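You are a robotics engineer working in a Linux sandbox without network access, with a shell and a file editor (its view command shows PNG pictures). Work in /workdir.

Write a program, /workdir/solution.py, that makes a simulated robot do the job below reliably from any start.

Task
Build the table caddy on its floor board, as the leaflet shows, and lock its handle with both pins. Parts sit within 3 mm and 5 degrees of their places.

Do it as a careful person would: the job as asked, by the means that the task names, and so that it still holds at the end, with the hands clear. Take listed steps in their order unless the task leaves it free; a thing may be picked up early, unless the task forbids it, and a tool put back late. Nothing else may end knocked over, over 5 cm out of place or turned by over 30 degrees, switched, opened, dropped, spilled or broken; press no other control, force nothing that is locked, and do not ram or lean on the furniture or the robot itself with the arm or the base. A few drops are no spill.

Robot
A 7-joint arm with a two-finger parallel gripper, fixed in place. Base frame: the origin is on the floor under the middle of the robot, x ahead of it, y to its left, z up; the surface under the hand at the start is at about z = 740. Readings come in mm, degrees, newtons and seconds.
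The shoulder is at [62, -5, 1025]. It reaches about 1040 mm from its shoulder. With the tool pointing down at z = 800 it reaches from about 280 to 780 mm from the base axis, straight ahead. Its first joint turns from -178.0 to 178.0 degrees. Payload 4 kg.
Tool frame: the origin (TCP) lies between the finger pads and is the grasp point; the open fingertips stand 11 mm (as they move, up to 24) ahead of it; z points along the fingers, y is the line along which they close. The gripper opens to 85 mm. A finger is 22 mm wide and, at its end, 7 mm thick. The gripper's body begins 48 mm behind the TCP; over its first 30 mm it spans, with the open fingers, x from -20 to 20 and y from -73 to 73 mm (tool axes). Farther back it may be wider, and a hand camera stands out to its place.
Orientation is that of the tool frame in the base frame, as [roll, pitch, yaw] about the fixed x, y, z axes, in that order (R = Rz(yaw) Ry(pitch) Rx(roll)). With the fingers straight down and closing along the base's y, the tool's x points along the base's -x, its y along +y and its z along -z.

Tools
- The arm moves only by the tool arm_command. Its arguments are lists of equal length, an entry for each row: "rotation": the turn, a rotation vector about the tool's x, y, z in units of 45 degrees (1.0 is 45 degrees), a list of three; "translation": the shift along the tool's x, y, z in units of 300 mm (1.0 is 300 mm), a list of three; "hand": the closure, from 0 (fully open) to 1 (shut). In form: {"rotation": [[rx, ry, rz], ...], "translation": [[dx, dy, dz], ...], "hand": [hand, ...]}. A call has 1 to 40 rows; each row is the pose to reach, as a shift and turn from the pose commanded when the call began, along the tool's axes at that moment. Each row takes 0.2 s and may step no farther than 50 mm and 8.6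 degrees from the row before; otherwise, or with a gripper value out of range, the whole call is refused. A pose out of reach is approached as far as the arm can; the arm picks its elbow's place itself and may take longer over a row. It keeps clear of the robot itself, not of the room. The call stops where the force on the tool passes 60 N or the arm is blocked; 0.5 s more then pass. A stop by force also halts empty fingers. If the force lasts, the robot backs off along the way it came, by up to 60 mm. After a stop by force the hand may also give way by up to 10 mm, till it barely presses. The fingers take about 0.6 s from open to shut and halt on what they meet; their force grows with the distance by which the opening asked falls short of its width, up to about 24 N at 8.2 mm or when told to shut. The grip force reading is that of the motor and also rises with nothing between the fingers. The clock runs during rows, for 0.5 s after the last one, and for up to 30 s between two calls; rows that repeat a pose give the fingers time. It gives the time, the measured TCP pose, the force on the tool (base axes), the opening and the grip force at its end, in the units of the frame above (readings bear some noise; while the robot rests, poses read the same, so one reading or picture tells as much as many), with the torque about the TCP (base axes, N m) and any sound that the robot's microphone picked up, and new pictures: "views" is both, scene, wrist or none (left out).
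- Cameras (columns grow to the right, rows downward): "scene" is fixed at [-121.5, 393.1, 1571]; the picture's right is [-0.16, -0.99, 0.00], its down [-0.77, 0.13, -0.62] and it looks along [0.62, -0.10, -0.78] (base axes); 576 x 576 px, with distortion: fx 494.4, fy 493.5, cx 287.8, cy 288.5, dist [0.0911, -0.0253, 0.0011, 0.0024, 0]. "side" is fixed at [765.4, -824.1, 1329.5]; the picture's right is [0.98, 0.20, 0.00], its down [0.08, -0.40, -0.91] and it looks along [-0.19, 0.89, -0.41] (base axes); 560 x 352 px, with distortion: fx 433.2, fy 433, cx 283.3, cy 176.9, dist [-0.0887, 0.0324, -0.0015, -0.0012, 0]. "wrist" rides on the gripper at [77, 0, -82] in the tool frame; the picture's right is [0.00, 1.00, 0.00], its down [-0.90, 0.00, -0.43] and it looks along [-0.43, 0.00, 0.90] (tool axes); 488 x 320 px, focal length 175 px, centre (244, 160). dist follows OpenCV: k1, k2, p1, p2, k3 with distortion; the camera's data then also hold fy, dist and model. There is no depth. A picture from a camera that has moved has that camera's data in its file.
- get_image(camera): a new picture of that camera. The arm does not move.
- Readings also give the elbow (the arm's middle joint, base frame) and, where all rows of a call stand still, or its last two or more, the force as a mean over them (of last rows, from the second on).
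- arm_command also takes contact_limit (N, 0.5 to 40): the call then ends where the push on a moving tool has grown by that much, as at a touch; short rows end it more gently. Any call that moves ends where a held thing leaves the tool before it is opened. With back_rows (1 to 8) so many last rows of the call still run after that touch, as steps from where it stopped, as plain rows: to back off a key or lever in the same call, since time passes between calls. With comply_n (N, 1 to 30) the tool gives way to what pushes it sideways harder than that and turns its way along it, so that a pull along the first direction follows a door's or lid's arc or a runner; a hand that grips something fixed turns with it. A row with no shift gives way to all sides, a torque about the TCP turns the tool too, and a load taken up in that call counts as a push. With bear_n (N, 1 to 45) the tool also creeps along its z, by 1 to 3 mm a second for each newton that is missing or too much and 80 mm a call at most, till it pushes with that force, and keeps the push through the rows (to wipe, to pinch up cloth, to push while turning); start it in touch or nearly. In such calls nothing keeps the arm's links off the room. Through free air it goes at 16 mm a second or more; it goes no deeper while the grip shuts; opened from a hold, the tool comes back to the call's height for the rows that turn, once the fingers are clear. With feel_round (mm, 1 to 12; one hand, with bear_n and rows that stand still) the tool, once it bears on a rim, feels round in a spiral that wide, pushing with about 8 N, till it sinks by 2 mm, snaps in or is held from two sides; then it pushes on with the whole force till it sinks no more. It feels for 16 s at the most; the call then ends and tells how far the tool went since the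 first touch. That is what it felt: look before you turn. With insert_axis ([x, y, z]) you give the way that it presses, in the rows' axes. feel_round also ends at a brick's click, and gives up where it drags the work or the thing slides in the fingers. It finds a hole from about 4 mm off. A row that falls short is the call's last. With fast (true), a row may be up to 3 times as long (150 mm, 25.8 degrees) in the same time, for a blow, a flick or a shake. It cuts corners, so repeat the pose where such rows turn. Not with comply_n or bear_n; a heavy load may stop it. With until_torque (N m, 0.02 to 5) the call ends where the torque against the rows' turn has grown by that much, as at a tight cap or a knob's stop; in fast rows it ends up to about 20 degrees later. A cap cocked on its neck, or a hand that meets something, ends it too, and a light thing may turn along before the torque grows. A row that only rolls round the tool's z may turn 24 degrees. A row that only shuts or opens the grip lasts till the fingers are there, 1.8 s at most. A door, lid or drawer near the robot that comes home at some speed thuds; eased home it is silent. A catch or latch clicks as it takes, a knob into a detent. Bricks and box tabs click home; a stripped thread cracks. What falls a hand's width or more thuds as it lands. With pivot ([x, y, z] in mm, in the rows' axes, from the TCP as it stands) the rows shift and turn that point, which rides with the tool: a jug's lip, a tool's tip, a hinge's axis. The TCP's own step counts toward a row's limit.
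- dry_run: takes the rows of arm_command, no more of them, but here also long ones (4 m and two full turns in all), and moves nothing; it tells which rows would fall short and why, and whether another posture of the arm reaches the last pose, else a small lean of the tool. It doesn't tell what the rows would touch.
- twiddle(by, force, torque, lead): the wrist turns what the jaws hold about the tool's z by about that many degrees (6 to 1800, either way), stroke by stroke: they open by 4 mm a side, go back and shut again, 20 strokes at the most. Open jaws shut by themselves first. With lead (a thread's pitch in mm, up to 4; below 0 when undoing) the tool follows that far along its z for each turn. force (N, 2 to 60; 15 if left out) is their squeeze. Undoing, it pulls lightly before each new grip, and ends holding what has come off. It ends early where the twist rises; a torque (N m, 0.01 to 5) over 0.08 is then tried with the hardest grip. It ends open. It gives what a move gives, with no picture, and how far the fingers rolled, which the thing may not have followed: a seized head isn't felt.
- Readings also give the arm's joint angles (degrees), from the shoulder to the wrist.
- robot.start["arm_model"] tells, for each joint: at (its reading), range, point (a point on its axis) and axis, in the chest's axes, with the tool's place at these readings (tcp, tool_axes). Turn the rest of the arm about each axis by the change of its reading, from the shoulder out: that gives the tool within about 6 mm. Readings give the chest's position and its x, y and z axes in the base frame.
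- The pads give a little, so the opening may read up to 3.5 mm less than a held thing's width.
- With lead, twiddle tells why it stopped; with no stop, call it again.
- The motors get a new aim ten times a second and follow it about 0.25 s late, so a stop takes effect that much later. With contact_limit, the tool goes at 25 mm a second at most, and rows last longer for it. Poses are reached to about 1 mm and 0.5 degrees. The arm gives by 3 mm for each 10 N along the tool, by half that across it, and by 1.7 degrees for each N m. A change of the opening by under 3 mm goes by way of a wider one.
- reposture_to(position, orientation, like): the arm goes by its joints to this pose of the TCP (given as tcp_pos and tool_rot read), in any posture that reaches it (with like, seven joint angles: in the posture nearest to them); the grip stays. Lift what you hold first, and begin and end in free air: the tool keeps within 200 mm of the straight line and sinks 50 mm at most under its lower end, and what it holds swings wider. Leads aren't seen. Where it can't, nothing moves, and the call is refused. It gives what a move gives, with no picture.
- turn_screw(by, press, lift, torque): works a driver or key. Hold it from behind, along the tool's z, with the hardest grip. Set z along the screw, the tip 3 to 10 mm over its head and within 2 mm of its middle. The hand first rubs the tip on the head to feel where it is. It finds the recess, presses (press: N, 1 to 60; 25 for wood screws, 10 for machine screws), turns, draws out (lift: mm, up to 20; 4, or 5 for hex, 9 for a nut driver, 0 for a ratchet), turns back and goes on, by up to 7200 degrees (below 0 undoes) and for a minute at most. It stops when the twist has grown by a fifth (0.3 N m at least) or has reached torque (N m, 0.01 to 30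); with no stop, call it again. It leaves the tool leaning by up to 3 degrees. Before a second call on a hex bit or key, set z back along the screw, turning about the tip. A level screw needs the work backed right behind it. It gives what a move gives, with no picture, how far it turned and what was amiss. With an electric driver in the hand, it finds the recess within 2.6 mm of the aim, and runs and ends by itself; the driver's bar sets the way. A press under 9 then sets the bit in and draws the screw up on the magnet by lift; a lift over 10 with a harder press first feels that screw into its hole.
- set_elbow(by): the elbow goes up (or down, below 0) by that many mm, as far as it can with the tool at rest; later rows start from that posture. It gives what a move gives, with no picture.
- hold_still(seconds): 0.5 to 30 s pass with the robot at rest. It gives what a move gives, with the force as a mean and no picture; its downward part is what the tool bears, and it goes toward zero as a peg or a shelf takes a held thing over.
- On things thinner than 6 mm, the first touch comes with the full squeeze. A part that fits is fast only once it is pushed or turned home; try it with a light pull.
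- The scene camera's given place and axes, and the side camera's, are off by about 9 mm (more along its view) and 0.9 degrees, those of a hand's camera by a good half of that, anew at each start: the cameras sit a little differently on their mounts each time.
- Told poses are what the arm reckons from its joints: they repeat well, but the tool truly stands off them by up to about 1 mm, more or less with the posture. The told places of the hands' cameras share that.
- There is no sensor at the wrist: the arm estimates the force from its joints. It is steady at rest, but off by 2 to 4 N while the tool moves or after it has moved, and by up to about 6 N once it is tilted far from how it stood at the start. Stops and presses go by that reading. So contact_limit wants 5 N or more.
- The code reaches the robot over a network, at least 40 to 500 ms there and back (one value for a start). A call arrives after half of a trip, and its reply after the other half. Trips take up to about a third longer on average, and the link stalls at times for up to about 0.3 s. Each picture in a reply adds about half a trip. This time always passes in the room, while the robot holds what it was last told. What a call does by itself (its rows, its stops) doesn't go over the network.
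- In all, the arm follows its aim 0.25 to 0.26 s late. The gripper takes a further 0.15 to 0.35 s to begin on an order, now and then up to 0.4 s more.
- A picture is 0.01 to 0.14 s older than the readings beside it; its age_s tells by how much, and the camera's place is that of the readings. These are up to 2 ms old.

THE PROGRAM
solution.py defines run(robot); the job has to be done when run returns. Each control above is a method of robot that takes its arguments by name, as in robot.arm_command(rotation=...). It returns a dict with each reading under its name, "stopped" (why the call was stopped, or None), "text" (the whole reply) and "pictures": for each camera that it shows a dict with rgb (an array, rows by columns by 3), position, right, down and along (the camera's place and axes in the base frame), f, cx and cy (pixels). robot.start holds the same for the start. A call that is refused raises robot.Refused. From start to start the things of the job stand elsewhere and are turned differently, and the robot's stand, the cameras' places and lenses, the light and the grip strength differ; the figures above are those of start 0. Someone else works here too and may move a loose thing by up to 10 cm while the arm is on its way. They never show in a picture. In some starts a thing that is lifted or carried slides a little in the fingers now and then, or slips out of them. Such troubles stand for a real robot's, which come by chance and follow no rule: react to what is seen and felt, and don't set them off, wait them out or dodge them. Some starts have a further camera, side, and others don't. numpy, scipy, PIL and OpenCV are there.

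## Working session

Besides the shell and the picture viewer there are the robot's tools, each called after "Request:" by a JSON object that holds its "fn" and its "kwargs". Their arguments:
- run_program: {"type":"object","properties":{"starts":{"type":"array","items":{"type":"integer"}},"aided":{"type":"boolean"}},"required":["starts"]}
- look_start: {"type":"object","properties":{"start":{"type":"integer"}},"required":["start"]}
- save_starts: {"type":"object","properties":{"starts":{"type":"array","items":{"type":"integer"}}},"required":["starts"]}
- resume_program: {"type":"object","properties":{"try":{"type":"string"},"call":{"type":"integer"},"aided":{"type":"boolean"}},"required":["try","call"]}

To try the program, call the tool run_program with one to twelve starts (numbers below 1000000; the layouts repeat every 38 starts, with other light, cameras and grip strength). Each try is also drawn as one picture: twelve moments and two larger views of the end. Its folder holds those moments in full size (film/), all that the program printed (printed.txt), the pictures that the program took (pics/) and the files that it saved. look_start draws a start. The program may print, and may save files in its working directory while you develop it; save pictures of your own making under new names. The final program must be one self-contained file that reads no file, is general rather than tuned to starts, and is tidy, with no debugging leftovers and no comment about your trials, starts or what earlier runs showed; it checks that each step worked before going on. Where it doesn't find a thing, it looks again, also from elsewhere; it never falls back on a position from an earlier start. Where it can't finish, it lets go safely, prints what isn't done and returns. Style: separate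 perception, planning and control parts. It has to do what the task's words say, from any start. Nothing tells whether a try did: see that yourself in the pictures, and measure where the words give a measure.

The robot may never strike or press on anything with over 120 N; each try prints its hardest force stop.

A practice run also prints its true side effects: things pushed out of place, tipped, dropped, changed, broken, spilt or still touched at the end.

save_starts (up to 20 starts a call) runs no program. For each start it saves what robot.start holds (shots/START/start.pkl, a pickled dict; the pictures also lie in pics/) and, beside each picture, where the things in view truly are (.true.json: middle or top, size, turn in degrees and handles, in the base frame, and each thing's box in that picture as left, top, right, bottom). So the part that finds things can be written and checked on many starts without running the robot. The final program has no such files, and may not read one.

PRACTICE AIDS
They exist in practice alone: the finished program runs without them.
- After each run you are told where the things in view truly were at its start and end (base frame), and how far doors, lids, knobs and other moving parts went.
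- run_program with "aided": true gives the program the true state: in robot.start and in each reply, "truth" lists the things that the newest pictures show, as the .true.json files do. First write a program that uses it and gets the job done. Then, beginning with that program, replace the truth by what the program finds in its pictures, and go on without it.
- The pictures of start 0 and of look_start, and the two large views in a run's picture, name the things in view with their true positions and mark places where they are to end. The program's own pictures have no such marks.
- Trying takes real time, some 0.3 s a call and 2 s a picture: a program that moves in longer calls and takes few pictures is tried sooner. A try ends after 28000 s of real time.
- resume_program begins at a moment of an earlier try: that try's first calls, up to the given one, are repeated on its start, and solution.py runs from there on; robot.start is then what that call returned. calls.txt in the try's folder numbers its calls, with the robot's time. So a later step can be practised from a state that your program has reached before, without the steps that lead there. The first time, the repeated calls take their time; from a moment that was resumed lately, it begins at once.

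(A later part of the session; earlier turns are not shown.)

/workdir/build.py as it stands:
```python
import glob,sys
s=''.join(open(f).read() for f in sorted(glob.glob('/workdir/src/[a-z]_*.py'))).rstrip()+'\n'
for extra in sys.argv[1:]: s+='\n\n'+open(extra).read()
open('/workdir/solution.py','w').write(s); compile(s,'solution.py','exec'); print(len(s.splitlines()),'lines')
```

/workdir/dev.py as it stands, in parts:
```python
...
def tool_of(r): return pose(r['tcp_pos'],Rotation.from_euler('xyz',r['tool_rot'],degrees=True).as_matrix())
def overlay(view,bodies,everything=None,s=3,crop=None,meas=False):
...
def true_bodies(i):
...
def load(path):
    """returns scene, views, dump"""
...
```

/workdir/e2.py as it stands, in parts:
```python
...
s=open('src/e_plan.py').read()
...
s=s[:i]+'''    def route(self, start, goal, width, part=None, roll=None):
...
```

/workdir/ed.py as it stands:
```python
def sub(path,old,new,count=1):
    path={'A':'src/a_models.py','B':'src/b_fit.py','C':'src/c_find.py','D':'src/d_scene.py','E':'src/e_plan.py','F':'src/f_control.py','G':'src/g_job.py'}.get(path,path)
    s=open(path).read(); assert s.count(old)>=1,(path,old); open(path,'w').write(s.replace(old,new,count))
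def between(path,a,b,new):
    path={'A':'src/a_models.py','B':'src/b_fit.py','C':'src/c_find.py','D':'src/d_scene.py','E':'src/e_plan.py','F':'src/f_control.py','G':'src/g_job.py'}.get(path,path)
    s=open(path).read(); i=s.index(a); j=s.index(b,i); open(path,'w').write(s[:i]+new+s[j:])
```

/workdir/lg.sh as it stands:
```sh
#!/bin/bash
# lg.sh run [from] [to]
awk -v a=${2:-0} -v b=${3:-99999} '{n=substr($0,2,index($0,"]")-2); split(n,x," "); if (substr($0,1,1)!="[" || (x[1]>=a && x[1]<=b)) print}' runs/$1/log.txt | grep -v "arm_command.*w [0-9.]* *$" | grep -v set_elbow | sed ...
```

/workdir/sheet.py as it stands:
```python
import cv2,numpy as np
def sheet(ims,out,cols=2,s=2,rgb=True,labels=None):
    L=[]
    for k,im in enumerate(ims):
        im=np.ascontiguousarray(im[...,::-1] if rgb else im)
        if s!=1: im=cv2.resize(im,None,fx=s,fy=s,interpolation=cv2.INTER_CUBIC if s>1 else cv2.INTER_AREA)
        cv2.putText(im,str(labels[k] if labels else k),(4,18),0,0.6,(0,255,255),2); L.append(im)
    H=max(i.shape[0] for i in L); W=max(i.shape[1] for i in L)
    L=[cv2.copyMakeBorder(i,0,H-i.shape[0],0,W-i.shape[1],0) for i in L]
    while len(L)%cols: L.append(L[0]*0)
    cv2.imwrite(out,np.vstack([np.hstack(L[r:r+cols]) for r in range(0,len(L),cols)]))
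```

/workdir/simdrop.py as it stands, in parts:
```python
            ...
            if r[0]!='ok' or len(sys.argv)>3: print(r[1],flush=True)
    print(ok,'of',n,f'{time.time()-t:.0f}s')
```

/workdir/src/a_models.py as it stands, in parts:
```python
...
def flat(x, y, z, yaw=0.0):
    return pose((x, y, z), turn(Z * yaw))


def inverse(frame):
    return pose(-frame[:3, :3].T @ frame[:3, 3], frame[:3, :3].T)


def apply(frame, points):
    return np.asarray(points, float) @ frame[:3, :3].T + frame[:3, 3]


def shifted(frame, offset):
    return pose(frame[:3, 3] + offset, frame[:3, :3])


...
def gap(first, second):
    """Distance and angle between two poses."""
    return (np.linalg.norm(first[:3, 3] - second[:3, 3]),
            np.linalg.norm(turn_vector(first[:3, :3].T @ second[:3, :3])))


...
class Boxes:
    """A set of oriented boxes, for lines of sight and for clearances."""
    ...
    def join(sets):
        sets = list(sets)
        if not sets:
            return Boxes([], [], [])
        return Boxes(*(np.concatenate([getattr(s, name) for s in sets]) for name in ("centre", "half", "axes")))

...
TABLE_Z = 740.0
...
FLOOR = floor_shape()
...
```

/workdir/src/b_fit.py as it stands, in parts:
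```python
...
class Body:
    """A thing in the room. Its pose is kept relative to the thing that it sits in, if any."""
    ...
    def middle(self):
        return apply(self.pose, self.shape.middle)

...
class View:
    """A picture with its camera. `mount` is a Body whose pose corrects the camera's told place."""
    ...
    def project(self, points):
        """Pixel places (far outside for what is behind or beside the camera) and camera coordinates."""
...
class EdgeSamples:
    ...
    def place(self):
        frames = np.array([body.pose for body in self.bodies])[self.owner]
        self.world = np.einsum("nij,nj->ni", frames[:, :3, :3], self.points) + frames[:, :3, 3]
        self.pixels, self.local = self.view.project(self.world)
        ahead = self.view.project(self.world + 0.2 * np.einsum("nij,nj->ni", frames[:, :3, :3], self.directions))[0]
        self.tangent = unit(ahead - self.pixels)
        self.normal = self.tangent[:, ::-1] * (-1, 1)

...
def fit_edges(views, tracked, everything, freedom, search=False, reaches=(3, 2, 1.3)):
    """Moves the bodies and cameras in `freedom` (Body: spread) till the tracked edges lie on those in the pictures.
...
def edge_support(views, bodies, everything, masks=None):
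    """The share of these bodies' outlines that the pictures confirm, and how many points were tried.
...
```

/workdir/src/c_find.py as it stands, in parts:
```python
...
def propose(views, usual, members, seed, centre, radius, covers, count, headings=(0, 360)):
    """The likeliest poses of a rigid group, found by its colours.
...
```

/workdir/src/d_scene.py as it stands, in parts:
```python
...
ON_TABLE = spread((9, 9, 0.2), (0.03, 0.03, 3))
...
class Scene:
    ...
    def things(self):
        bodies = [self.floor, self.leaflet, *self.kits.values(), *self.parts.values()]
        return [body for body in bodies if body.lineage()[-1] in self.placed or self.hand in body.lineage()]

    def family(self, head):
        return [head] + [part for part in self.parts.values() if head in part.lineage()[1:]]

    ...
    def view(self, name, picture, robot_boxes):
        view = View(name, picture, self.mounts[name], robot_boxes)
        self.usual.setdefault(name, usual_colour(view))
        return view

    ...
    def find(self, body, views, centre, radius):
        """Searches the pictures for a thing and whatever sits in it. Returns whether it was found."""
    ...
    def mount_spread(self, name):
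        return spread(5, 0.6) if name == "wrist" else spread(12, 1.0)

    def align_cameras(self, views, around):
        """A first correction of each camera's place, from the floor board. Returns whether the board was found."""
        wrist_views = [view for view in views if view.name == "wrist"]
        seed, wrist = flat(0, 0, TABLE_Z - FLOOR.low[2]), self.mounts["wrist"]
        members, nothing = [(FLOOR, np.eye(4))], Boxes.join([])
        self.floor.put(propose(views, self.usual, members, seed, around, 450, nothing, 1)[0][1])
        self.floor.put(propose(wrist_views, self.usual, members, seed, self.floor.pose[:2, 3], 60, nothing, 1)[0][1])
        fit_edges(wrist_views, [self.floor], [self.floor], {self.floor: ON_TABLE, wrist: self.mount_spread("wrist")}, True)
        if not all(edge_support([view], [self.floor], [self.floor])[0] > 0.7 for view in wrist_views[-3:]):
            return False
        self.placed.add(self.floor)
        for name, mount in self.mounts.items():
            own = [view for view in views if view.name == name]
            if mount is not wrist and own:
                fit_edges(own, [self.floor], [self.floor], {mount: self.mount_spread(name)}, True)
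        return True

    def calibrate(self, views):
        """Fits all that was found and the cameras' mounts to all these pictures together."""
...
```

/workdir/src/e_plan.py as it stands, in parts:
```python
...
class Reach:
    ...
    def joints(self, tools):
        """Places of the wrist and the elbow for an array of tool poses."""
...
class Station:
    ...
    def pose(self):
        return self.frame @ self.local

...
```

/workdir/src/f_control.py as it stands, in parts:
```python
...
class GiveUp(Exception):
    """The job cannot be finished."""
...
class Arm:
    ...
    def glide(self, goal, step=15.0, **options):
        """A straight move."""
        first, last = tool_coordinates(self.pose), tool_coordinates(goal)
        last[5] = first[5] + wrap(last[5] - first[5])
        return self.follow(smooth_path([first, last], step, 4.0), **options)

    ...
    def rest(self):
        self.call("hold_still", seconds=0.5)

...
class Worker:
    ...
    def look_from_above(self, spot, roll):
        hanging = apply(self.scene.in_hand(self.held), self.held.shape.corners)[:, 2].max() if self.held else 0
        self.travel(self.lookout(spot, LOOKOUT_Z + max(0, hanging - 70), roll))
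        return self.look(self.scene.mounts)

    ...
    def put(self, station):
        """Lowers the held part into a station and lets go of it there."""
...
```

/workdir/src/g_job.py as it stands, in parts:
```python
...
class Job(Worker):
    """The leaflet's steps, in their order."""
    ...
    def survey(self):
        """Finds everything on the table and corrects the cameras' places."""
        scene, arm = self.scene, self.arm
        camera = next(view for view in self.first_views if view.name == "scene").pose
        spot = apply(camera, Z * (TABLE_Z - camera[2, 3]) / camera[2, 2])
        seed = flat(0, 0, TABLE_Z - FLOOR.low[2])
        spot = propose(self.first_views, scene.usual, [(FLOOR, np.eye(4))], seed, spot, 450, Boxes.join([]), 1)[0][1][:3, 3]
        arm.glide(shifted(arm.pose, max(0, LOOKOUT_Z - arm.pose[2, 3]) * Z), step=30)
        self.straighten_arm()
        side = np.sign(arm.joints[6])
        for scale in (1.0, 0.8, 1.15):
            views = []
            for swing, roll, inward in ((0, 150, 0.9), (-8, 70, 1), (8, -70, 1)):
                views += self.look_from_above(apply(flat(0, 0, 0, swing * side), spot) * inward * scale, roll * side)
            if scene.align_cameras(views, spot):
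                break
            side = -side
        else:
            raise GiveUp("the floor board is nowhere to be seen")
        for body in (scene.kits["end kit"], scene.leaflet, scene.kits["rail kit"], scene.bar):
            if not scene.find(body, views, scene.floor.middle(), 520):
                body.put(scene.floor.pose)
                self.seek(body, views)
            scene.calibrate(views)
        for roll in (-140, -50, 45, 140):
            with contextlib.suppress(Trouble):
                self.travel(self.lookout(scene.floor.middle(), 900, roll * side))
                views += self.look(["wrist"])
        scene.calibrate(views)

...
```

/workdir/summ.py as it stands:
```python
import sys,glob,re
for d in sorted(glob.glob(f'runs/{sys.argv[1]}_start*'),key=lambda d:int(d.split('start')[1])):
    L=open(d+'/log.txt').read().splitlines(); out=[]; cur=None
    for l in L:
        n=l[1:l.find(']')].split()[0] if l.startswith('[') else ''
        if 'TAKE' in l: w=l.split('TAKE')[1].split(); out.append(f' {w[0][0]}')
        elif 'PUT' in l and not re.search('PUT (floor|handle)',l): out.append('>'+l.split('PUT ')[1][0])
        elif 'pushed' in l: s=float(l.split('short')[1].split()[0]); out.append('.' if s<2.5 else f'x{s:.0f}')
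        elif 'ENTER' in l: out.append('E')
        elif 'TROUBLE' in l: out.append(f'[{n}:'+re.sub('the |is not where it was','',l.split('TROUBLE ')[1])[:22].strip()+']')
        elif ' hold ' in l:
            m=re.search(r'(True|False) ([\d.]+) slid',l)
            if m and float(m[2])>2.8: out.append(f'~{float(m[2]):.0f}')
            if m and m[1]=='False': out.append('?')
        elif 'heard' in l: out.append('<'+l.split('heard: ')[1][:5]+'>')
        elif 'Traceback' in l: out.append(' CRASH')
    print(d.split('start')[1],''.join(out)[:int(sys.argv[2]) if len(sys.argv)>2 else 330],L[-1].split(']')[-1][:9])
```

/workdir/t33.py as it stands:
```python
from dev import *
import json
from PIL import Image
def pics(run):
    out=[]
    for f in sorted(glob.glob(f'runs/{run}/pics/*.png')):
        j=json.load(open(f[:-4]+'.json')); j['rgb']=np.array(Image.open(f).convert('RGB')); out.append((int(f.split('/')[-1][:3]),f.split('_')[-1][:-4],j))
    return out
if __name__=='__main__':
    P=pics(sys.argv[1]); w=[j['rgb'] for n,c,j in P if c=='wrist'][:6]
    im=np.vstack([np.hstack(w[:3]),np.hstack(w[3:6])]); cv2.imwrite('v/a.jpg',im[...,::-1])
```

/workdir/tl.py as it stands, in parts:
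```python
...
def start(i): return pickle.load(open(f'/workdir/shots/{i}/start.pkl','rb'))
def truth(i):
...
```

View /workdir/v/a.jpg

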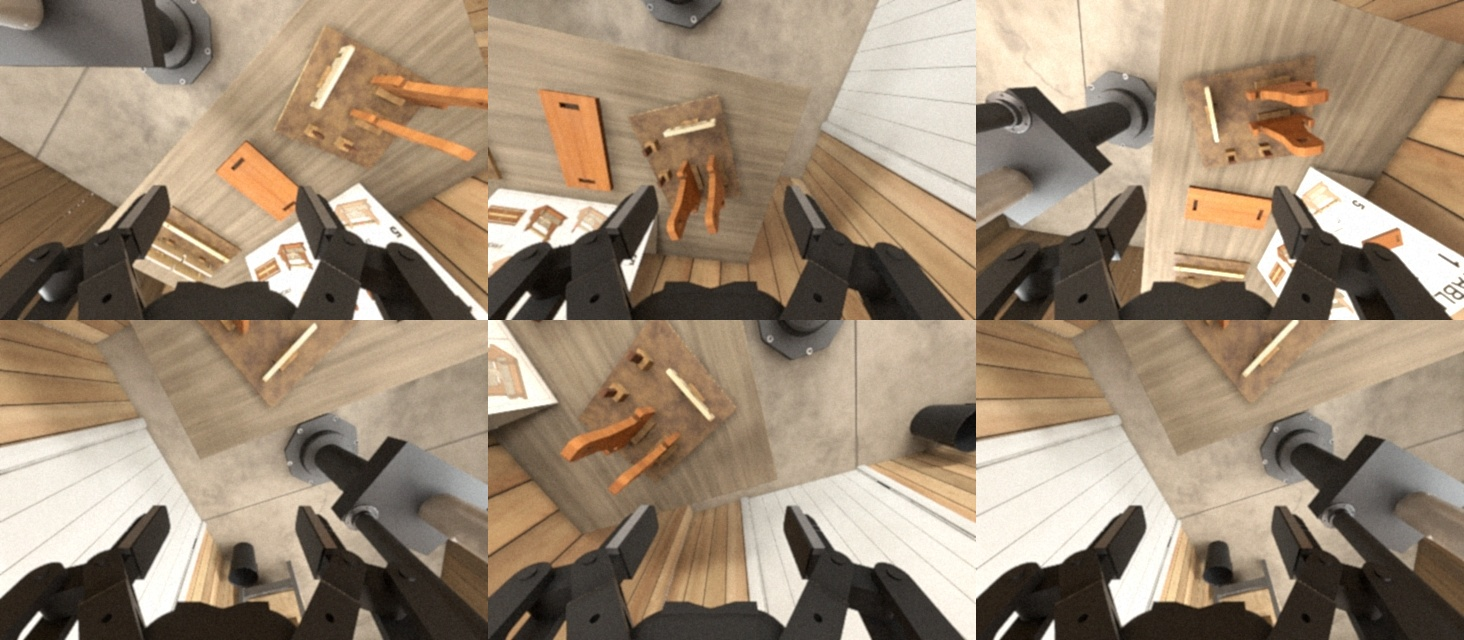

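```bash
cd /workdir && ls shots | sort -n | tr '\n' ' '; cat tl.py; cat > t34.py <<'EOF'
from dev import *
class R:
    class Refused(Exception): pass
    def __init__(s,i): s.start=start(i)
import os
for i in sorted(int(x) for x in os.listdir('shots')):
    job=Job(R(i)); scene=job.scene
    camera = next(view for view in job.first_views if view.name == "scene").pose
    spot = apply(camera, Z * (TABLE_Z - camera[2, 3]) / camera[2, 2])
    seed = flat(0, 0, TABLE_Z - FLOOR.low[2])
    P=propose(job.first_views, scene.usual, [(FLOOR, np.eye(4))], seed, spot, 450, Boxes.join([]), 3)
    t=np.array(truth(i)['caddy floor'][0]['centre'])
    print(i,np.round(spot[:2]-t[:2]),[(round(float(s),2),int(np.linalg.norm(f[:2,3]-t[:2]))) for s,f in P], len(job.first_views),end=' | ' if i%2 else '\n')
EOF
python t34.py
```

```text
0 1 2 3 4 5 6 7 8 9 10 11 12 13 14 15 16 17 18 19 20 21 22 23 24 25 26 27 28 29 30 31 32 33 34 35 36 37 import json,pickle,glob,numpy as np
def start(i): return pickle.load(open(f'/workdir/shots/{i}/start.pkl','rb'))
def truth(i):
    T={}
    for f in glob.glob(f'/workdir/shots/{i}/pics/*.true.json'):
        for t in json.load(open(f))['things']:
            T[(t['name'],tuple(t['centre']))]=t
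    R={}
    for k in sorted(T): R.setdefault(k[0],[]).append(T[k])
    return R
0 [ 24. -46.] [(0.72, 7), (0.7, 11), (0.58, 14)] 3
1 [ 36. -46.] [(0.45, 4), (0.44, 4), (0.43, 346)] 3 | 2 [ 52. -23.] [(0.58, 13), (0.55, 8), (0.48, 15)] 3
3 [-38.   9.] [(0.47, 19), (0.46, 14), (0.44, 21)] 3 | 4 [ -5. -70.] [(0.6, 14), (0.6, 10), (0.48, 23)] 3
5 [-1. 35.] [(0.55, 23), (0.54, 24), (0.52, 58)] 3 | 6 [ 44. 113.] [(0.58, 10), (0.57, 9), (0.48, 29)] 3
7 [102. -24.] [(0.51, 28), (0.5, 28), (0.46, 311)] 3 | 8 [60. 61.] [(0.58, 6), (0.58, 6), (0.5, 31)] 3
9 [ 18. -31.] [(0.62, 18), (0.6, 18), (0.52, 14)] 3 | 10 [ 26. -57.] [(0.51, 16), (0.51, 3), (0.47, 23)] 3
11 [ 79. 111.] [(0.61, 5), (0.6, 1), (0.54, 29)] 3 | 12 [ 1. 56.] [(0.54, 12), (0.53, 8), (0.48, 23)] 3
13 [164. -36.] [(0.5, 7), (0.49, 310), (0.48, 3)] 3 | 14 [ -2. -37.] [(0.58, 5), (0.56, 7), (0.55, 23)] 3
15 [-67.  19.] [(0.61, 11), (0.61, 11), (0.54, 22)] 3 | 16 [22. 96.] [(0.57, 19), (0.55, 18), (0.46, 33)] 3
17 [-26. -45.] [(0.68, 19), (0.67, 19), (0.61, 11)] 3 | 18 [-2. 20.] [(0.62, 4), (0.61, 4), (0.53, 26)] 3
19 [55. 46.] [(0.68, 5), (0.68, 5), (0.56, 33)] 3 | 20 [82. 12.] [(0.57, 7), (0.55, 7), (0.47, 23)] 3
21 [ 12. -24.] [(0.55, 0), (0.55, 32), (0.54, 40)] 3 | 22 [161.  21.] [(0.64, 15), (0.64, 13), (0.53, 36)] 3
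23 [119. -50.] [(0.64, 5), (0.63, 7), (0.58, 33)] 3 | 24 [ 42. -28.] [(0.61, 4), (0.58, 2), (0.49, 32)] 3
25 [ 102. -112.] [(0.59, 25), (0.55, 25), (0.48, 23)] 3 | 26 [ 80. -41.] [(0.68, 6), (0.68, 1), (0.59, 33)] 3
27 [162. -72.] [(0.55, 1), (0.53, 10), (0.49, 29)] 3 | 28 [ 78. 152.] [(0.51, 1), (0.5, 4), (0.45, 30)] 3
29 [147. -45.] [(0.56, 18), (0.55, 13), (0.47, 25)] 3 | 30 [ 51. 140.] [(0.56, 5), (0.54, 9), (0.51, 22)] 3
31 [ 24. -96.] [(0.57, 12), (0.54, 16), (0.54, 17)] 3 | 32 [ 47. -36.] [(0.68, 18), (0.68, 18), (0.55, 19)] 3
33 [ -3. -92.] [(0.6, 24), (0.59, 24), (0.5, 19)] 3 | 34 [108. -12.] [(0.56, 3), (0.56, 3), (0.47, 31)] 3
35 [ 10. -92.] [(0.6, 10), (0.6, 10), (0.49, 26)] 3 | 36 [ 39. -88.] [(0.61, 13), (0.6, 6), (0.5, 32)] 3
37 [ 1. 39.] [(0.59, 10), (0.57, 7), (0.49, 38)] 3 | 
```

```bash
cd /workdir && cat ed.py && cat > e4.py <<'EOF'
from ed import *
between('D','    def align_cameras(self, views, around):','        self.placed.add(self.floor)','''    def floor_guesses(self, views, centre, radius):
        """Poses at which the colours suggest the floor board, well apart from each other and the likeliest first."""
        seed, guesses = flat(0, 0, TABLE_Z - FLOOR.low[2]), []
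        for _, frame in propose(views, self.usual, [(FLOOR, np.eye(4))], seed, centre, radius, Boxes.join([]), 40):
            if all(gap(frame, other)[0] > 80 for other in guesses):
                guesses.append(frame)
        return guesses[:4]

    def align_cameras(self, views, around):
        """A first correction of each camera's place, from the floor board. Returns whether the board was found.

        If it was not, it is left at its likeliest place.
        """
        wrist_views, wrist = [view for view in views if view.name == "wrist"], self.mounts["wrist"]
        floor, misses = [self.floor], []
        for guess in self.floor_guesses(views, around, 450):
            self.floor.put(self.floor_guesses(wrist_views, guess[:3, 3], 60)[0])
            fit_edges(wrist_views, floor, floor, {self.floor: ON_TABLE, wrist: self.mount_spread("wrist")}, True)
            shares = [edge_support([view], floor, floor)[0] for view in wrist_views]
            if min(shares) > 0.7:
                break
            misses.append((sum(shares), self.floor.pose))
            wrist.local = np.eye(4)
        else:
            self.floor.put(max(misses, key=lambda miss: miss[0])[1])
            return False
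''')
sub('D','fit_edges(own, [self.floor], [self.floor], {mount','fit_edges(own, floor, floor, {mount')
between('G','        seed = flat(0, 0, TABLE_Z - FLOOR.low[2])','        arm.glide(shifted(arm.pose, max','''        spot = scene.floor_guesses(self.first_views, spot, 450)[0][:3, 3]
''')
between('G','        for scale in (1.0, 0.8, 1.15):','        else:\n            raise GiveUp("the floor','''        for scale in (1.0, 1.0, 0.85, 1.15):
            views = []
            for swing, roll, inward in ((0, 150, 0.9), (-8, 70, 1), (8, -70, 1)):
                views += self.look_from_above(apply(flat(0, 0, 0, swing * side), spot) * inward * scale, roll * side)
            if scene.align_cameras(views, spot) and np.linalg.norm(scene.floor.middle() - spot) < 130:
                break
            spot, side = scene.floor.middle(), -side
''')
EOF
python e4.py; sed -n '/def align_cameras/,/def calibrate/p' src/d_scene.py | tail -14;  sed -n '/def survey/,/def straighten/p' src/g_job.py
cat > t35.py <<'EOF'
"""Survey replay from a run's pictures."""
from t33 import *
class R:
    class Refused(Exception): pass
    def __init__(s,i): s.start=start(i)
def replay(run):
    i=int(run.split('start')[1])%38; P=pics(run); r=R(i); r.start=dict(r.start); r.start['pictures']={c:j for n,c,j in P if n==0}
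    job=Job(r); scene=job.scene; views=[]; k=len(r.start['pictures']); rest=[p for p in P if p[0]>0][:3*k]
    CAM=inverse(tool_of(start(0)))@View('wrist',start(0)['pictures']['wrist'],Body('m',None),None).told
    for g in range(3):
        grp=rest[g*k:g*k+k]; w=[j for n,c,j in grp if c=='wrist'][0]
        job.arm.pose=job.arm.hand.local=View('wrist',w,Body('m',None),None).told@inverse(CAM); job.arm.elbow=job.reach.joints(job.arm.pose[None])[1][0]
        views+=[job.view(c,j) for n,c,j in grp]
    B=true_bodies(i); t=time.time()
    ok=scene.align_cameras(views,apply(job.arm.pose,Z*0)); out=[ok,np.round(scene.floor.middle()-B['floor'].middle())]
    if ok:
        for body,n in ((scene.kits["end kit"],'end kit'),(scene.leaflet,''),(scene.kits["rail kit"],'rail kit'),(scene.bar,'bar')):
            f=scene.find(body,views,scene.floor.middle(),520); scene.calibrate(views); out+=[f,np.round(body.middle()-B[n].middle()) if n in B else '']
    print(run,k,*out,f'{time.time()-t:.0f}s',flush=True)
if __name__=='__main__':
    for run in sys.argv[1:]: replay(run)
EOF
(python t35.py 016_start{43,44,45,46,54,58} > o1.txt 2>&1 &); python t35.py 016_start{67,60,64,70,71,75}; sleep 5; cat o1.txt
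```

```text
def sub(path,old,new,count=1):
    path={'A':'src/a_models.py','B':'src/b_fit.py','C':'src/c_find.py','D':'src/d_scene.py','E':'src/e_plan.py','F':'src/f_control.py','G':'src/g_job.py'}.get(path,path)
    s=open(path).read(); assert s.count(old)>=1,(path,old); open(path,'w').write(s.replace(old,new,count))
def between(path,a,b,new):
    path={'A':'src/a_models.py','B':'src/b_fit.py','C':'src/c_find.py','D':'src/d_scene.py','E':'src/e_plan.py','F':'src/f_control.py','G':'src/g_job.py'}.get(path,path)
    s=open(path).read(); i=s.index(a); j=s.index(b,i); open(path,'w').write(s[:i]+new+s[j:])
                break
            misses.append((sum(shares), self.floor.pose))
            wrist.local = np.eye(4)
        else:
            self.floor.put(max(misses, key=lambda miss: miss[0])[1])
            return False
        self.placed.add(self.floor)
        for name, mount in self.mounts.items():
            own = [view for view in views if view.name == name]
            if mount is not wrist and own:
                fit_edges(own, floor, floor, {mount: self.mount_spread(name)}, True)
        return True

    def calibrate(self, views):
    def survey(self):
        """Finds everything on the table and corrects the cameras' places."""
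        scene, arm = self.scene, self.arm
        camera = next(view for view in self.first_views if view.name == "scene").pose
        spot = apply(camera, Z * (TABLE_Z - camera[2, 3]) / camera[2, 2])
        spot = scene.floor_guesses(self.first_views, spot, 450)[0][:3, 3]
        arm.glide(shifted(arm.pose, max(0, LOOKOUT_Z - arm.pose[2, 3]) * Z), step=30)
        self.straighten_arm()
        side = np.sign(arm.joints[6])
        for scale in (1.0, 1.0, 0.85, 1.15):
            views = []
            for swing, roll, inward in ((0, 150, 0.9), (-8, 70, 1), (8, -70, 1)):
                views += self.look_from_above(apply(flat(0, 0, 0, swing * side), spot) * inward * scale, roll * side)
            if scene.align_cameras(views, spot) and np.linalg.norm(scene.floor.middle() - spot) < 130:
                break
            spot, side = scene.floor.middle(), -side
        else:
            raise GiveUp("the floor board is nowhere to be seen")
        for body in (scene.kits["end kit"], scene.leaflet, scene.kits["rail kit"], scene.bar):
            if not scene.find(body, views, scene.floor.middle(), 520):
                body.put(scene.floor.pose)
                self.seek(body, views)
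            scene.calibrate(views)
        for roll in (-140, -50, 45, 140):
            with contextlib.suppress(Trouble):
                self.travel(self.lookout(scene.floor.middle(), 900, roll * side))
                views += self.look(["wrist"])
        scene.calibrate(views)

    def straighten_arm(self):
016_start67 3 False [ 1. -3. -0.] 2s
016_start60 3 True [ 0. -2.  0.] True [ 0. -2. -0.] True  True [ 1. -2.  0.] True [-0. -0.  2.] 53s
016_start64 3 True [-1. -0.  0.] True [-1. -0.  0.] True  True [-1.  1. -1.] True [-1.  1.  0.] 57s
016_start70 3 True [ 0. -1. -0.] True [ 0. -0.  0.] True  True [ 0. -0. -1.] True [ 0. -1. -1.] 35s
016_start71 3 True [-2.  2.  0.] True [-2.  0. -0.] True  True [ 1.  2. -1.] True [-0.  2. -0.] 30s
016_start75 3 True [ 1. -1. -0.] True [1. 0. 0.] True  True [ 1.  0. -0.] True [ 2.  0. -0.] 21s
016_start43 3 True [ 2. -0.  0.] True [2. 1. 0.] True  True [ 2. -0. -0.] True [2. 0. 0.] 26s
016_start44 3 True [-0.  0.  0.] True [-0. -0.  0.] True  True [-1. -0. -0.] True [ 0.  0. -0.] 29s
016_start45 3 True [ 0.  0. -0.] True [0. 2. 1.] True  True [-0.  0. -0.] True [ 1. -0.  0.] 32s
016_start46 3 True [-0.  1. -0.] True [-1.  2. -0.] True  True [ 0.  1. -1.] True [ 0.  1. -1.] 32s
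016_start54 3 True [ 0.  1. -0.] True [ 0. -0. -0.] True  True [ 0.  0. -0.] True [ 0.  0. -0.] 34s
016_start58 3 True [ 1. -2. -0.] True [ 0. -2.  0.] True  True [ 0. -2.  1.] True [-0. -2.  0.] 28s
```

```bash
cd /workdir && python build.py x_debug.py && python -m pyflakes solution.py 2>&1 | head
```

```text
2185 lines
python3.13: No module named pyflakes
```

Request:
{"fn": "run_program", "kwargs": {"starts": [92,105,102]}}

```text
start 92: the program ran to its end; ended at 7578 s after 5764 calls; force stops 0; side effects: none; picture: runs/017_start92/film.png
truly, at the start (base frame, mm): caddy floor middle [381.0, 508.0, 748.0], turned -111.0 degrees; end board middle [198.0, 804.0, 845.0], turned 42.0 degrees; side rail middle [618.0, 348.0, 767.0], turned 41.0 degrees; end board middle [241.0, 755.0, 845.0], turned 42.0 degrees; side rail middle [656.0, 305.0, 767.0], turned 41.0 degrees; short divider middle [121.0, 695.0, 767.0], turned -48.0 degrees; handle bar middle [533.0, 377.0, 757.0], turned -129.0 degrees; locking pin middle [206.0, 637.0, 779.0], turned -48.0 degrees; locking pin middle [266.0, 690.0, 779.0], turned -48.0 degrees; parts board middle [608.0, 360.0, 750.0], turned -49.0 degrees
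truly, at the end (base frame, mm): caddy floor middle [370.0, 478.0, 748.0], turned -112.0 degrees; end board middle [405.0, 566.0, 834.0], turned -22.0 degrees; side rail middle [331.0, 493.0, 798.0], turned 68.0 degrees; end board middle [335.0, 390.0, 834.0], turned -22.0 degrees; side rail middle [409.0, 462.0, 798.0], turned 68.0 degrees; short divider middle [370.0, 478.0, 798.0], turned -22.0 degrees; handle bar middle [370.0, 478.0, 901.0], turned -111.0 degrees; locking pin middle [332.0, 379.0, 913.0], turned -111.0 degrees; locking pin middle [408.0, 576.0, 913.0], turned -111.0 degrees; parts board middle [608.0, 360.0, 750.0], turned -49.0 degrees; parts board middle [204.0, 729.0, 757.0], turned -48.0 degrees
The caddy is built and its handle is locked with both pins.
troubles: 29 ['247:floor board is not where it was', '253:handle bar is not where it was', '277:floor board is not where it was', '593:pin 2 does not go in'] t 7577.2

start 105: the program ran to its end; ended at 1048 s after 752 calls; force stops 0; side effects: none; picture: runs/017_start105/film.png
truly, at the start (base frame, mm): caddy floor middle [435.0, 451.0, 748.0], turned -133.0 degrees; end board middle [202.0, 691.0, 845.0], turned 69.0 degrees; side rail middle [688.0, 211.0, 767.0], turned 47.0 degrees; end board middle [263.0, 667.0, 845.0], turned 69.0 degrees; side rail middle [731.0, 171.0, 767.0], turned 47.0 degrees; short divider middle [183.0, 559.0, 767.0], turned -21.0 degrees; handle bar middle [637.0, 259.0, 757.0], turned 47.0 degrees; locking pin middle [285.0, 546.0, 779.0], turned -21.0 degrees; locking pin middle [314.0, 620.0, 779.0], turned -21.0 degrees; parts board middle [242.0, 627.0, 757.0], turned -21.0 degrees
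truly, at the end (base frame, mm): caddy floor middle [410.0, 425.0, 748.0], turned -132.0 degrees; end board middle [347.0, 354.0, 834.0], turned -42.0 degrees; side rail middle [379.0, 453.0, 798.0], turned 48.0 degrees; end board middle [474.0, 495.0, 834.0], turned 138.0 degrees; side rail middle [441.0, 397.0, 798.0], turned 48.0 degrees; short divider middle [410.0, 425.0, 798.0], turned -42.0 degrees; handle bar middle [412.0, 426.0, 901.0], turned 48.0 degrees; locking pin middle [483.0, 504.0, 913.0], turned 48.0 degrees; locking pin middle [341.0, 347.0, 913.0], turned -132.0 degrees; caddy leaflet middle [648.0, 620.0, 873.0], turned -45.0 degrees; parts board middle [241.0, 626.0, 757.0], turned -22.0 degrees
The caddy is built and its handle is locked with both pins.
troubles: 3 ['264:floor board is not where it was', '270:handle bar is not where it was', '626:pin 2 does not go in'] t 1047.0

start 102: the program ran to its end; ended at 531 s after 350 calls; force stops 0; side effects: none; picture: runs/017_start102/film.png
truly, at the start (base frame, mm): caddy floor middle [432.0, 277.0, 748.0], turned 120.0 degrees; end board middle [242.0, 549.0, 845.0], turned 40.0 degrees; side rail middle [638.0, 53.0, 767.0], turned 45.0 degrees; end board middle [283.0, 499.0, 845.0], turned 40.0 degrees; side rail middle [679.0, 12.0, 767.0], turned 45.0 degrees; short divider middle [161.0, 443.0, 767.0], turned -50.0 degrees; handle bar middle [748.0, -3.0, 748.0], turned -140.0 degrees; locking pin middle [244.0, 382.0, 779.0], turned -50.0 degrees; locking pin middle [306.0, 433.0, 779.0], turned -50.0 degrees; parts board middle [628.0, 64.0, 750.0], turned -45.0 degrees
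truly, at the end (base frame, mm): caddy floor middle [432.0, 276.0, 748.0], turned 120.0 degrees; end board middle [480.0, 194.0, 834.0], turned 30.0 degrees; side rail middle [396.0, 256.0, 798.0], turned -60.0 degrees; end board middle [385.0, 359.0, 834.0], turned 30.0 degrees; side rail middle [469.0, 298.0, 798.0], turned -60.0 degrees; short divider middle [432.0, 277.0, 798.0], turned 30.0 degrees; handle bar middle [433.0, 275.0, 901.0], turned 120.0 degrees; locking pin middle [381.0, 367.0, 913.0], turned 120.0 degrees; locking pin middle [486.0, 183.0, 913.0], turned 120.0 degrees; caddy leaflet middle [662.0, 435.0, 873.0], turned -48.0 degrees; parts board middle [246.0, 475.0, 757.0], turned -50.0 degrees; parts board middle [628.0, 63.0, 750.0], turned -45.0 degrees
The caddy is built and its handle is locked with both pins.
troubles: 0 [] t 530.7
```

```bash
cd /workdir; python summ.py 017 700; ./lg.sh 017_start92 225 330
```

```text
92  e. e. s. s. d. hE hE~3~6~4[247:floor board][253:handle bar] hE~5[277:floor board] hE h h px24x24x24x24x24x24x24x24x24x23x24x24x23x24[593:pin 2 does not go in]x24x23x23x24x23x24x24x24x23x24x24x23x24x24[794:pin 2 does not go in]x23x24x24x23x24x24x24x23x24x24x23x24x24x23[996:pin 2 does not go in]x23x24x23x24x23x24x24x24x23x24x24x24x23x24[1198:pin 2 does not go in]x23x24x24x23x24x24x23x23x24x24x24x24x23x24[1400:pin 2 does not go in]x24x24x23x24x23x24x24x23x24x23x24x24x23x24[1602:pin 2 does not go in]x24x24x24x24x23x24x23x23x24x24x24x23x24x24[1804:pin 2 does not go in]x24x23x23x23x24x24x24x24x24x24x24x24x23x24[2004:pin 2 does not go in]x24x24x24x24x23x24x23x24x23x24x24x23x24x24[2204:pin 2 does n  cpu 290.
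102  e. e~13. s. s. d. hE~5 hE p. p.  cpu 64.0
105  e. e. s. s~3. d. hE hE~4~3~6[264:floor board][270:handle bar] hE~12~3~3 h~6 h~5 h px24x24x24x23x23x24x23x24x24x23x23x25x24x24[626:pin 2 does not go in]>e. h p. p.  cpu 75.1
[226 369] follow_up handle bar True moved [0.56 0.5 0.31 0.01 0.27 0.01] barx 91.6 wr0.95/90 sc0.97/87 
[232 379] taken w 16.1 [57.7 38.3 1.5 76.3 -0.4 65. 11.9]
[232 379] ENTER [0. 0. 145. 0. 0. 0.] w16 tip[-38. 0. -10.] tilt0
[235 380] hold handle bar True 3.2 slid [0.4 -0.48 -2.43 -0.04 -0.32 -0.27] wr0.89/59 sc0.97/77 
[235 380] follow_up floor board True moved [-0.35 0. 0.09 -0.01 0.03 0.04] wr1.00/9 sc0.90/81 
[239 383] hold handle bar True 1.0 slid [0.39 -0.27 -2.11 -0.04 -0.37 -0.27] wr0.85/58 sc1.00/78 
[239 383] follow_up floor board True moved [-0.04 0.12 0.11 -0. 0.01 -0.05] wr0.89/9 sc0.88/81 
[243 388] hold handle bar True 6.3 slid [1.26 -0.41 -3.09 -0.04 -2.37 -0.16] wr0.86/61 sc0.90/77 
[243 388] follow_up floor board True moved [-0.73 0.36 0.4 0.01 -0.09 0.06] wr0.00/0 sc0.97/81 
[247 393] hold handle bar True 4.4 slid [2.21 -0.58 -0.78 -0. -3.93 -0.23] wr0.89/56 sc0.94/77 
[247 393] follow_up floor board False moved [0. 0. 0. 0. 0. 0.] wr0.56/9 sc0.56/81 
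[247 393] TROUBLE the floor board is not where it was
[253 400] follow_up handle bar False moved [0. 0. 0. 0. 0. 0.] barx 91.7 wr0.68/92 sc0.38/88 
[253 400] TROUBLE the handle bar is not where it was
[253 400] SEEK handle bar [348.35 424.6 900.63]
[263 411] follow_up handle bar False moved [0. 0. 0. 0. 0. 0.] barx 91.7 wr0.66/103 sc0.32/94 wr0.60/96 
[263 411] follow_up floor board False moved [0. 0. 0. 0. 0. 0.] barx 91.7 wr0.73/41 sc0.73/81 wr0.77/45 
[263 411] find floor board True [367.26 473.33 755.58 0.04 0.02 -111.09] 0.80 
[263 411] follow_up handle bar True moved [-7.67 0.08 -0.19 -0.01 -4.57 0.84] barx 86.1 wr0.85/91 sc0.67/93 wr0.80/112 
[263 411] TAKE handle bar w16 tip[-38. 0. -10.] tilt5
[268 424] follow_up handle bar True moved [-1.59 -0.02 0.29 -0.04 1.58 0.26] barx 85.2 wr0.87/90 sc0.62/87 
[274 434] taken w 16.1 [59.1 37.3 4.7 78.9 -2. 66.9 14.8]
[274 434] ENTER [0. 0. 145. 0. 0. 0.] w16 tip[-38. 0. -10.] tilt0
[277 435] hold handle bar True 5.4 slid [4.46 -0.32 0.67 0.02 -1.5 -0.02] wr0.79/58 sc0.77/78 
[277 435] follow_up floor board False moved [0. 0. 0. 0. 0. 0.] wr0.55/9 sc0.72/66 
[277 435] TROUBLE the floor board is not where it was
[283 443] follow_up handle bar True moved [-2.08 -0.36 -1.15 0.13 0.89 0.76] barx 83.0 wr0.89/94 sc0.80/87 
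[283 443] SEEK floor board [367.7 474.61 747.22]
[293 453] follow_up floor board True moved [0.27 0.47 -0.13 -0.02 0.01 -0.02] barx 72.6 wr0.92/77 sc0.95/66 wr0.97/38 
[293 453] TAKE handle bar w16 tip[-22. 0. -10.] tilt4
[298 462] follow_up handle bar True moved [0.7 -0.41 -0.23 0.09 -0.37 -0.01] barx 73.2 wr0.87/106 sc0.83/86 
[304 472] taken w 16.1 [59.7 37.3 5.6 79.1 -2.5 67.7 15.3]
[304 472] ENTER [0. 0. 145. 0. 0. 0.] w16 tip[-22. 0. -10.] tilt0
[307 474] hold handle bar True 2.5 slid [1.28 -0.31 -0.6 -0. 0.02 -0.31] wr0.84/66 sc0.83/77 
[307 474] follow_up floor board True moved [0.25 0.42 -0.23 0.06 -0.1 -0.09] wr0.00/0 sc0.97/66 
[311 478] hold handle bar True 2.7 slid [0.84 -0.35 -0.46 0.01 0.05 -0.33] wr0.79/68 sc0.88/75 
[311 478] follow_up floor board True moved [0.06 0.36 0.74 0. 0.01 -0.09] wr0.00/0 sc0.96/67 
[319 488] follow_up floor board True moved [0.9 -0.05 -0.06 -0.02 0.01 0.03] wr0.00/0 sc0.91/68 
[323 492] follow_up floor board True moved [-5.39 -0.14 0.03 0.03 0.09 0.06] wr0.00/0 sc0.95/66 
```

```bash
cd /workdir && ./lg.sh 017_start92 330 425; ls runs/017_start92 | grep -E "^o(3[6-9]|4[0-2])[0-9]_" | tr '\n' ' '; ./lg.sh 017_start92 5560 5800 | cut -c1-130 | grep -v "hold\|follow_up" | tail -22
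```

```text
[332 513] follow_up handle bar True moved [-3.37 0.04 -0.26 -0.02 -0.05 -0.11] barx -2.7 wr0.95/121 sc0.92/80 
[332 513] TAKE handle bar w16 tip[-22. 0. -10.] tilt0
[337 519] follow_up handle bar True moved [-0.47 -0.06 0.37 0.06 0.02 -0.05] barx -2.9 wr0.95/118 sc0.89/80 
[343 529] taken w 16.1 [60.2 44.7 5.5 63.8 -3.7 71.6 13.1]
[346 530] hold handle bar True 2.6 slid [0.61 -0.31 0.87 -0.02 0.07 -0.19] wr0.82/58 sc0.83/69 
[350 534] follow_up floor board True moved [0.2 -0.12 -0.2 -0. 0.05 0.14] wr0.83/12 sc0.95/64 
[359 555] follow_up handle bar True moved [-1.98 -0.25 -0.07 0.13 -0.02 -0.06] barx -1.4 wr0.88/120 sc0.92/78 
[359 555] TAKE handle bar w16 tip[-22. 0. -10.] tilt0
[364 560] follow_up handle bar True moved [-0.28 -0.03 -0.29 -0.05 -0.05 -0. ] barx -1.5 wr0.90/120 sc0.92/78 
[370 571] taken w 16.1 [60.4 44.7 5.8 63.9 -3.9 71.7 13.6]
[373 572] hold handle bar True 2.1 slid [0.24 -0.24 0.13 -0.03 0.53 -0.24] wr0.69/57 sc0.84/70 
[377 575] follow_up floor board True moved [0.19 -0.02 -0.08 -0.04 -0. 0.06] wr0.83/12 sc0.95/66 
[384 594] follow_up handle bar True moved [0.56 -0.32 0.15 -0.03 -0.02 -0.1 ] barx 0.8 wr0.91/116 sc0.87/78 
[384 594] TAKE pin 2 w16 tip[0. 12. 5.] tilt15
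[389 604] follow_up pin 2 True moved [0.06 -0.13 -0.04 0.02 -0.04 0.07] barx 0.8 wr1.00/17 sc1.00/6 
[396 617] taken w 16.1 [63.9 64.5 -14.3 37.7 -0.8 71.5 63.1]
[396 617] PUT handle bar [-106. 0. 8. 0. 0. 90.] w16 tip[0. 12. 5.] tilt15
[400 623] hold pin 2 True 0.8 slid [-0.68 -0.28 -0.22 0.17 0.12 0.03] wr0.94/18 sc0.88/8 
[400 623] follow_up handle bar True moved [1.25 0.44 -0.02 0.35 0. 0.07] barx 2.1 wr0.81/27 sc0.90/85 
[404 628] hold pin 2 True 0.5 slid [-0.68 -0.28 -0.22 0.17 0.12 0.03] wr0.76/18 sc0.88/8 
[404 628] follow_up handle bar True moved [0.62 -0.21 -0.03 0.05 0.06 0.01] barx 2.9 wr0.62/24 sc0.88/86 
[409 635] pushed: short 23.5 off [0.01 2.82 23.54 -4.64 -0.11 0.14] [58.9 48.7 1.3 48.3 -2.4 72.7 11.2]
[414 641] hold pin 2 True 0.4 slid [-0.73 -0.4 -0.27 0.04 -0.19 0.02] wr1.00/18 sc0.88/8 
[414 641] follow_up handle bar True moved [0.75 0.26 -0.3 -0. 0. -0.03] barx 3.2 wr0.85/29 sc0.87/87 
[418 646] hold pin 2 True 0.6 slid [-0.73 -0.4 -0.27 0.04 -0.19 0.02] wr0.69/18 sc0.88/8 
[418 646] follow_up handle bar True moved [-0.45 -0.5 0.41 0.01 0.01 0.01] barx 3.1 wr0.77/25 sc0.86/86 
[423 653] pushed: short 23.5 off [-0.04 3.07 23.46 -4.78 -0.3 -0.47] [58.9 48.4 1. 48.9 -1.9 72.1 10.4]
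o364_up.jpg o373_hold.jpg o377_up.jpg o384_up.jpg o389_up.jpg o400_hold.jpg o400_up.jpg o404_hold.jpg o404_up.jpg o414_hold.jpg o414_up.jpg o418_hold.jpg o418_up.jpg o428_hold.jpg o428_up.jpg [5580 7312] pushed: short 24.0 off [-1.42 3.63 23.98 -4.64 -0.29 -0.29] [55.6 50.5 -8.3 45.5 5.7 72.8 6.8]
[5594 7330] pushed: short 23.0 off [0.27 5.68 22.99 -4.91 -0.11 0.2 ] [56.1 53.8 -8.2 38.4 5.7 78.5 7.6]
[5608 7347] pushed: short 23.5 off [0.08 0.06 23.51 -4.85 -0.34 -0.44] [55.7 51.1 -8.3 44.1 5.8 73.9 6.9]
[5622 7364] pushed: short 24.4 off [2.69 2.9 24.44 -4.57 0.03 -0.08] [55.4 52. -8.5 42.3 5.6 75. 7.7]
[5636 7381] pushed: short 23.2 off [-2.29 2.48 23.19 -4.46 0.13 0.02] [55.7 51.7 -8.5 42.9 5.6 74.6 7.3]
[5638 7385] TROUBLE the pin 2 does not go in
[5643 7390] PUT end kit [70. 20. 26. 0. 0. 90.] w16 tip[1. 14. 5.] tilt15
[5657 7410] pushed: short -0.5 off [-0.22 0.32 -0.53 0.27 -0.24 0.14] [60.8 67.8 -23.9 41.6 8.8 65. 60.2]
[5662 7416] TAKE handle bar w16 tip[-22. 0. -10.] tilt0
[5673 7435] taken w 16.1 [54.7 47.1 -6.7 59.6 5.1 73.8 7.6]
[5689 7462] TAKE pin 2 w16 tip[0. 18. 7.] tilt30
[5702 7487] taken w 15.6 [57.4 60.7 -12.9 51.9 -19.5 58.3 78.2]
[5702 7487] PUT handle bar [-106. 0. 8. 0. 0. 90.] w16 tip[0. 18. 7.] tilt30
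[5717 7509] pushed: short 0.1 off [0.02 0.5 0.08 0.01 -0.06 -0.07] [59.8 36.9 6. 83.4 -18.8 31.1 26.3]
[5722 7514] TAKE pin 1 w16 tip[0. -9. 5.] tilt0
[5734 7537] taken w 16.1 [75.3 56.6 -2.5 51.8 1.9 71.7 55.2]
[5734 7537] PUT handle bar [106. 0. 8. 0. 0. 90.] w16 tip[0. -9. 5.] tilt0
[5749 7559] arm_command 5 [328.8 373.1 936.3] F [-0.7 -3.2 0.1] w 16.1  5 touch
[5749 7559] pushed: short -1.0 off [0.27 0.59 -1.03 0.69 -0.33 -0.02] [62.5 26.2 11.9 94.1 -5.5 60. 19.5]
[5754 7564] INSPECT
[5764 7577] {'end board 1': [95.0, -0.0, -0.0, 0.1, 0.1, 90.0], 'end board 2': [-95.1, 0.0, -0.0, -0.1, 0.0, 90.1], 'side rail 1':
[5764 7577] cpu 290.48092308
```

```bash
cd /workdir && cat > t36.py <<'EOF'
from dev import *
ims=[]
for a in sys.argv[2:]:
    sc,views,d=load(f'runs/{sys.argv[1]}/d{int(a):03d}_up.pkl')
    part=[p for p in sc.parts.values() if p.parent is sc.grip][0]
    v=views[0]; c=v.project(apply(part.pose,(0,0,-20)))[0].astype(int)
    crop=(c[0]-45,c[1]-35,c[0]+45,c[1]+35)
    raw=cv2.resize(v.rgb,None,fx=6,fy=6,interpolation=cv2.INTER_CUBIC)[crop[1]*6:crop[3]*6,crop[0]*6:crop[2]*6]
    ims+=[np.vstack([raw,overlay(v,[part]+sc.family(sc.floor),sc.things(),6,crop)])]
cv2.imwrite('v/a.jpg',np.hstack(ims)[...,::-1],[1,90])
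EOF
python t36.py 017_start92 400 404 414
```

```text
(no output)
```

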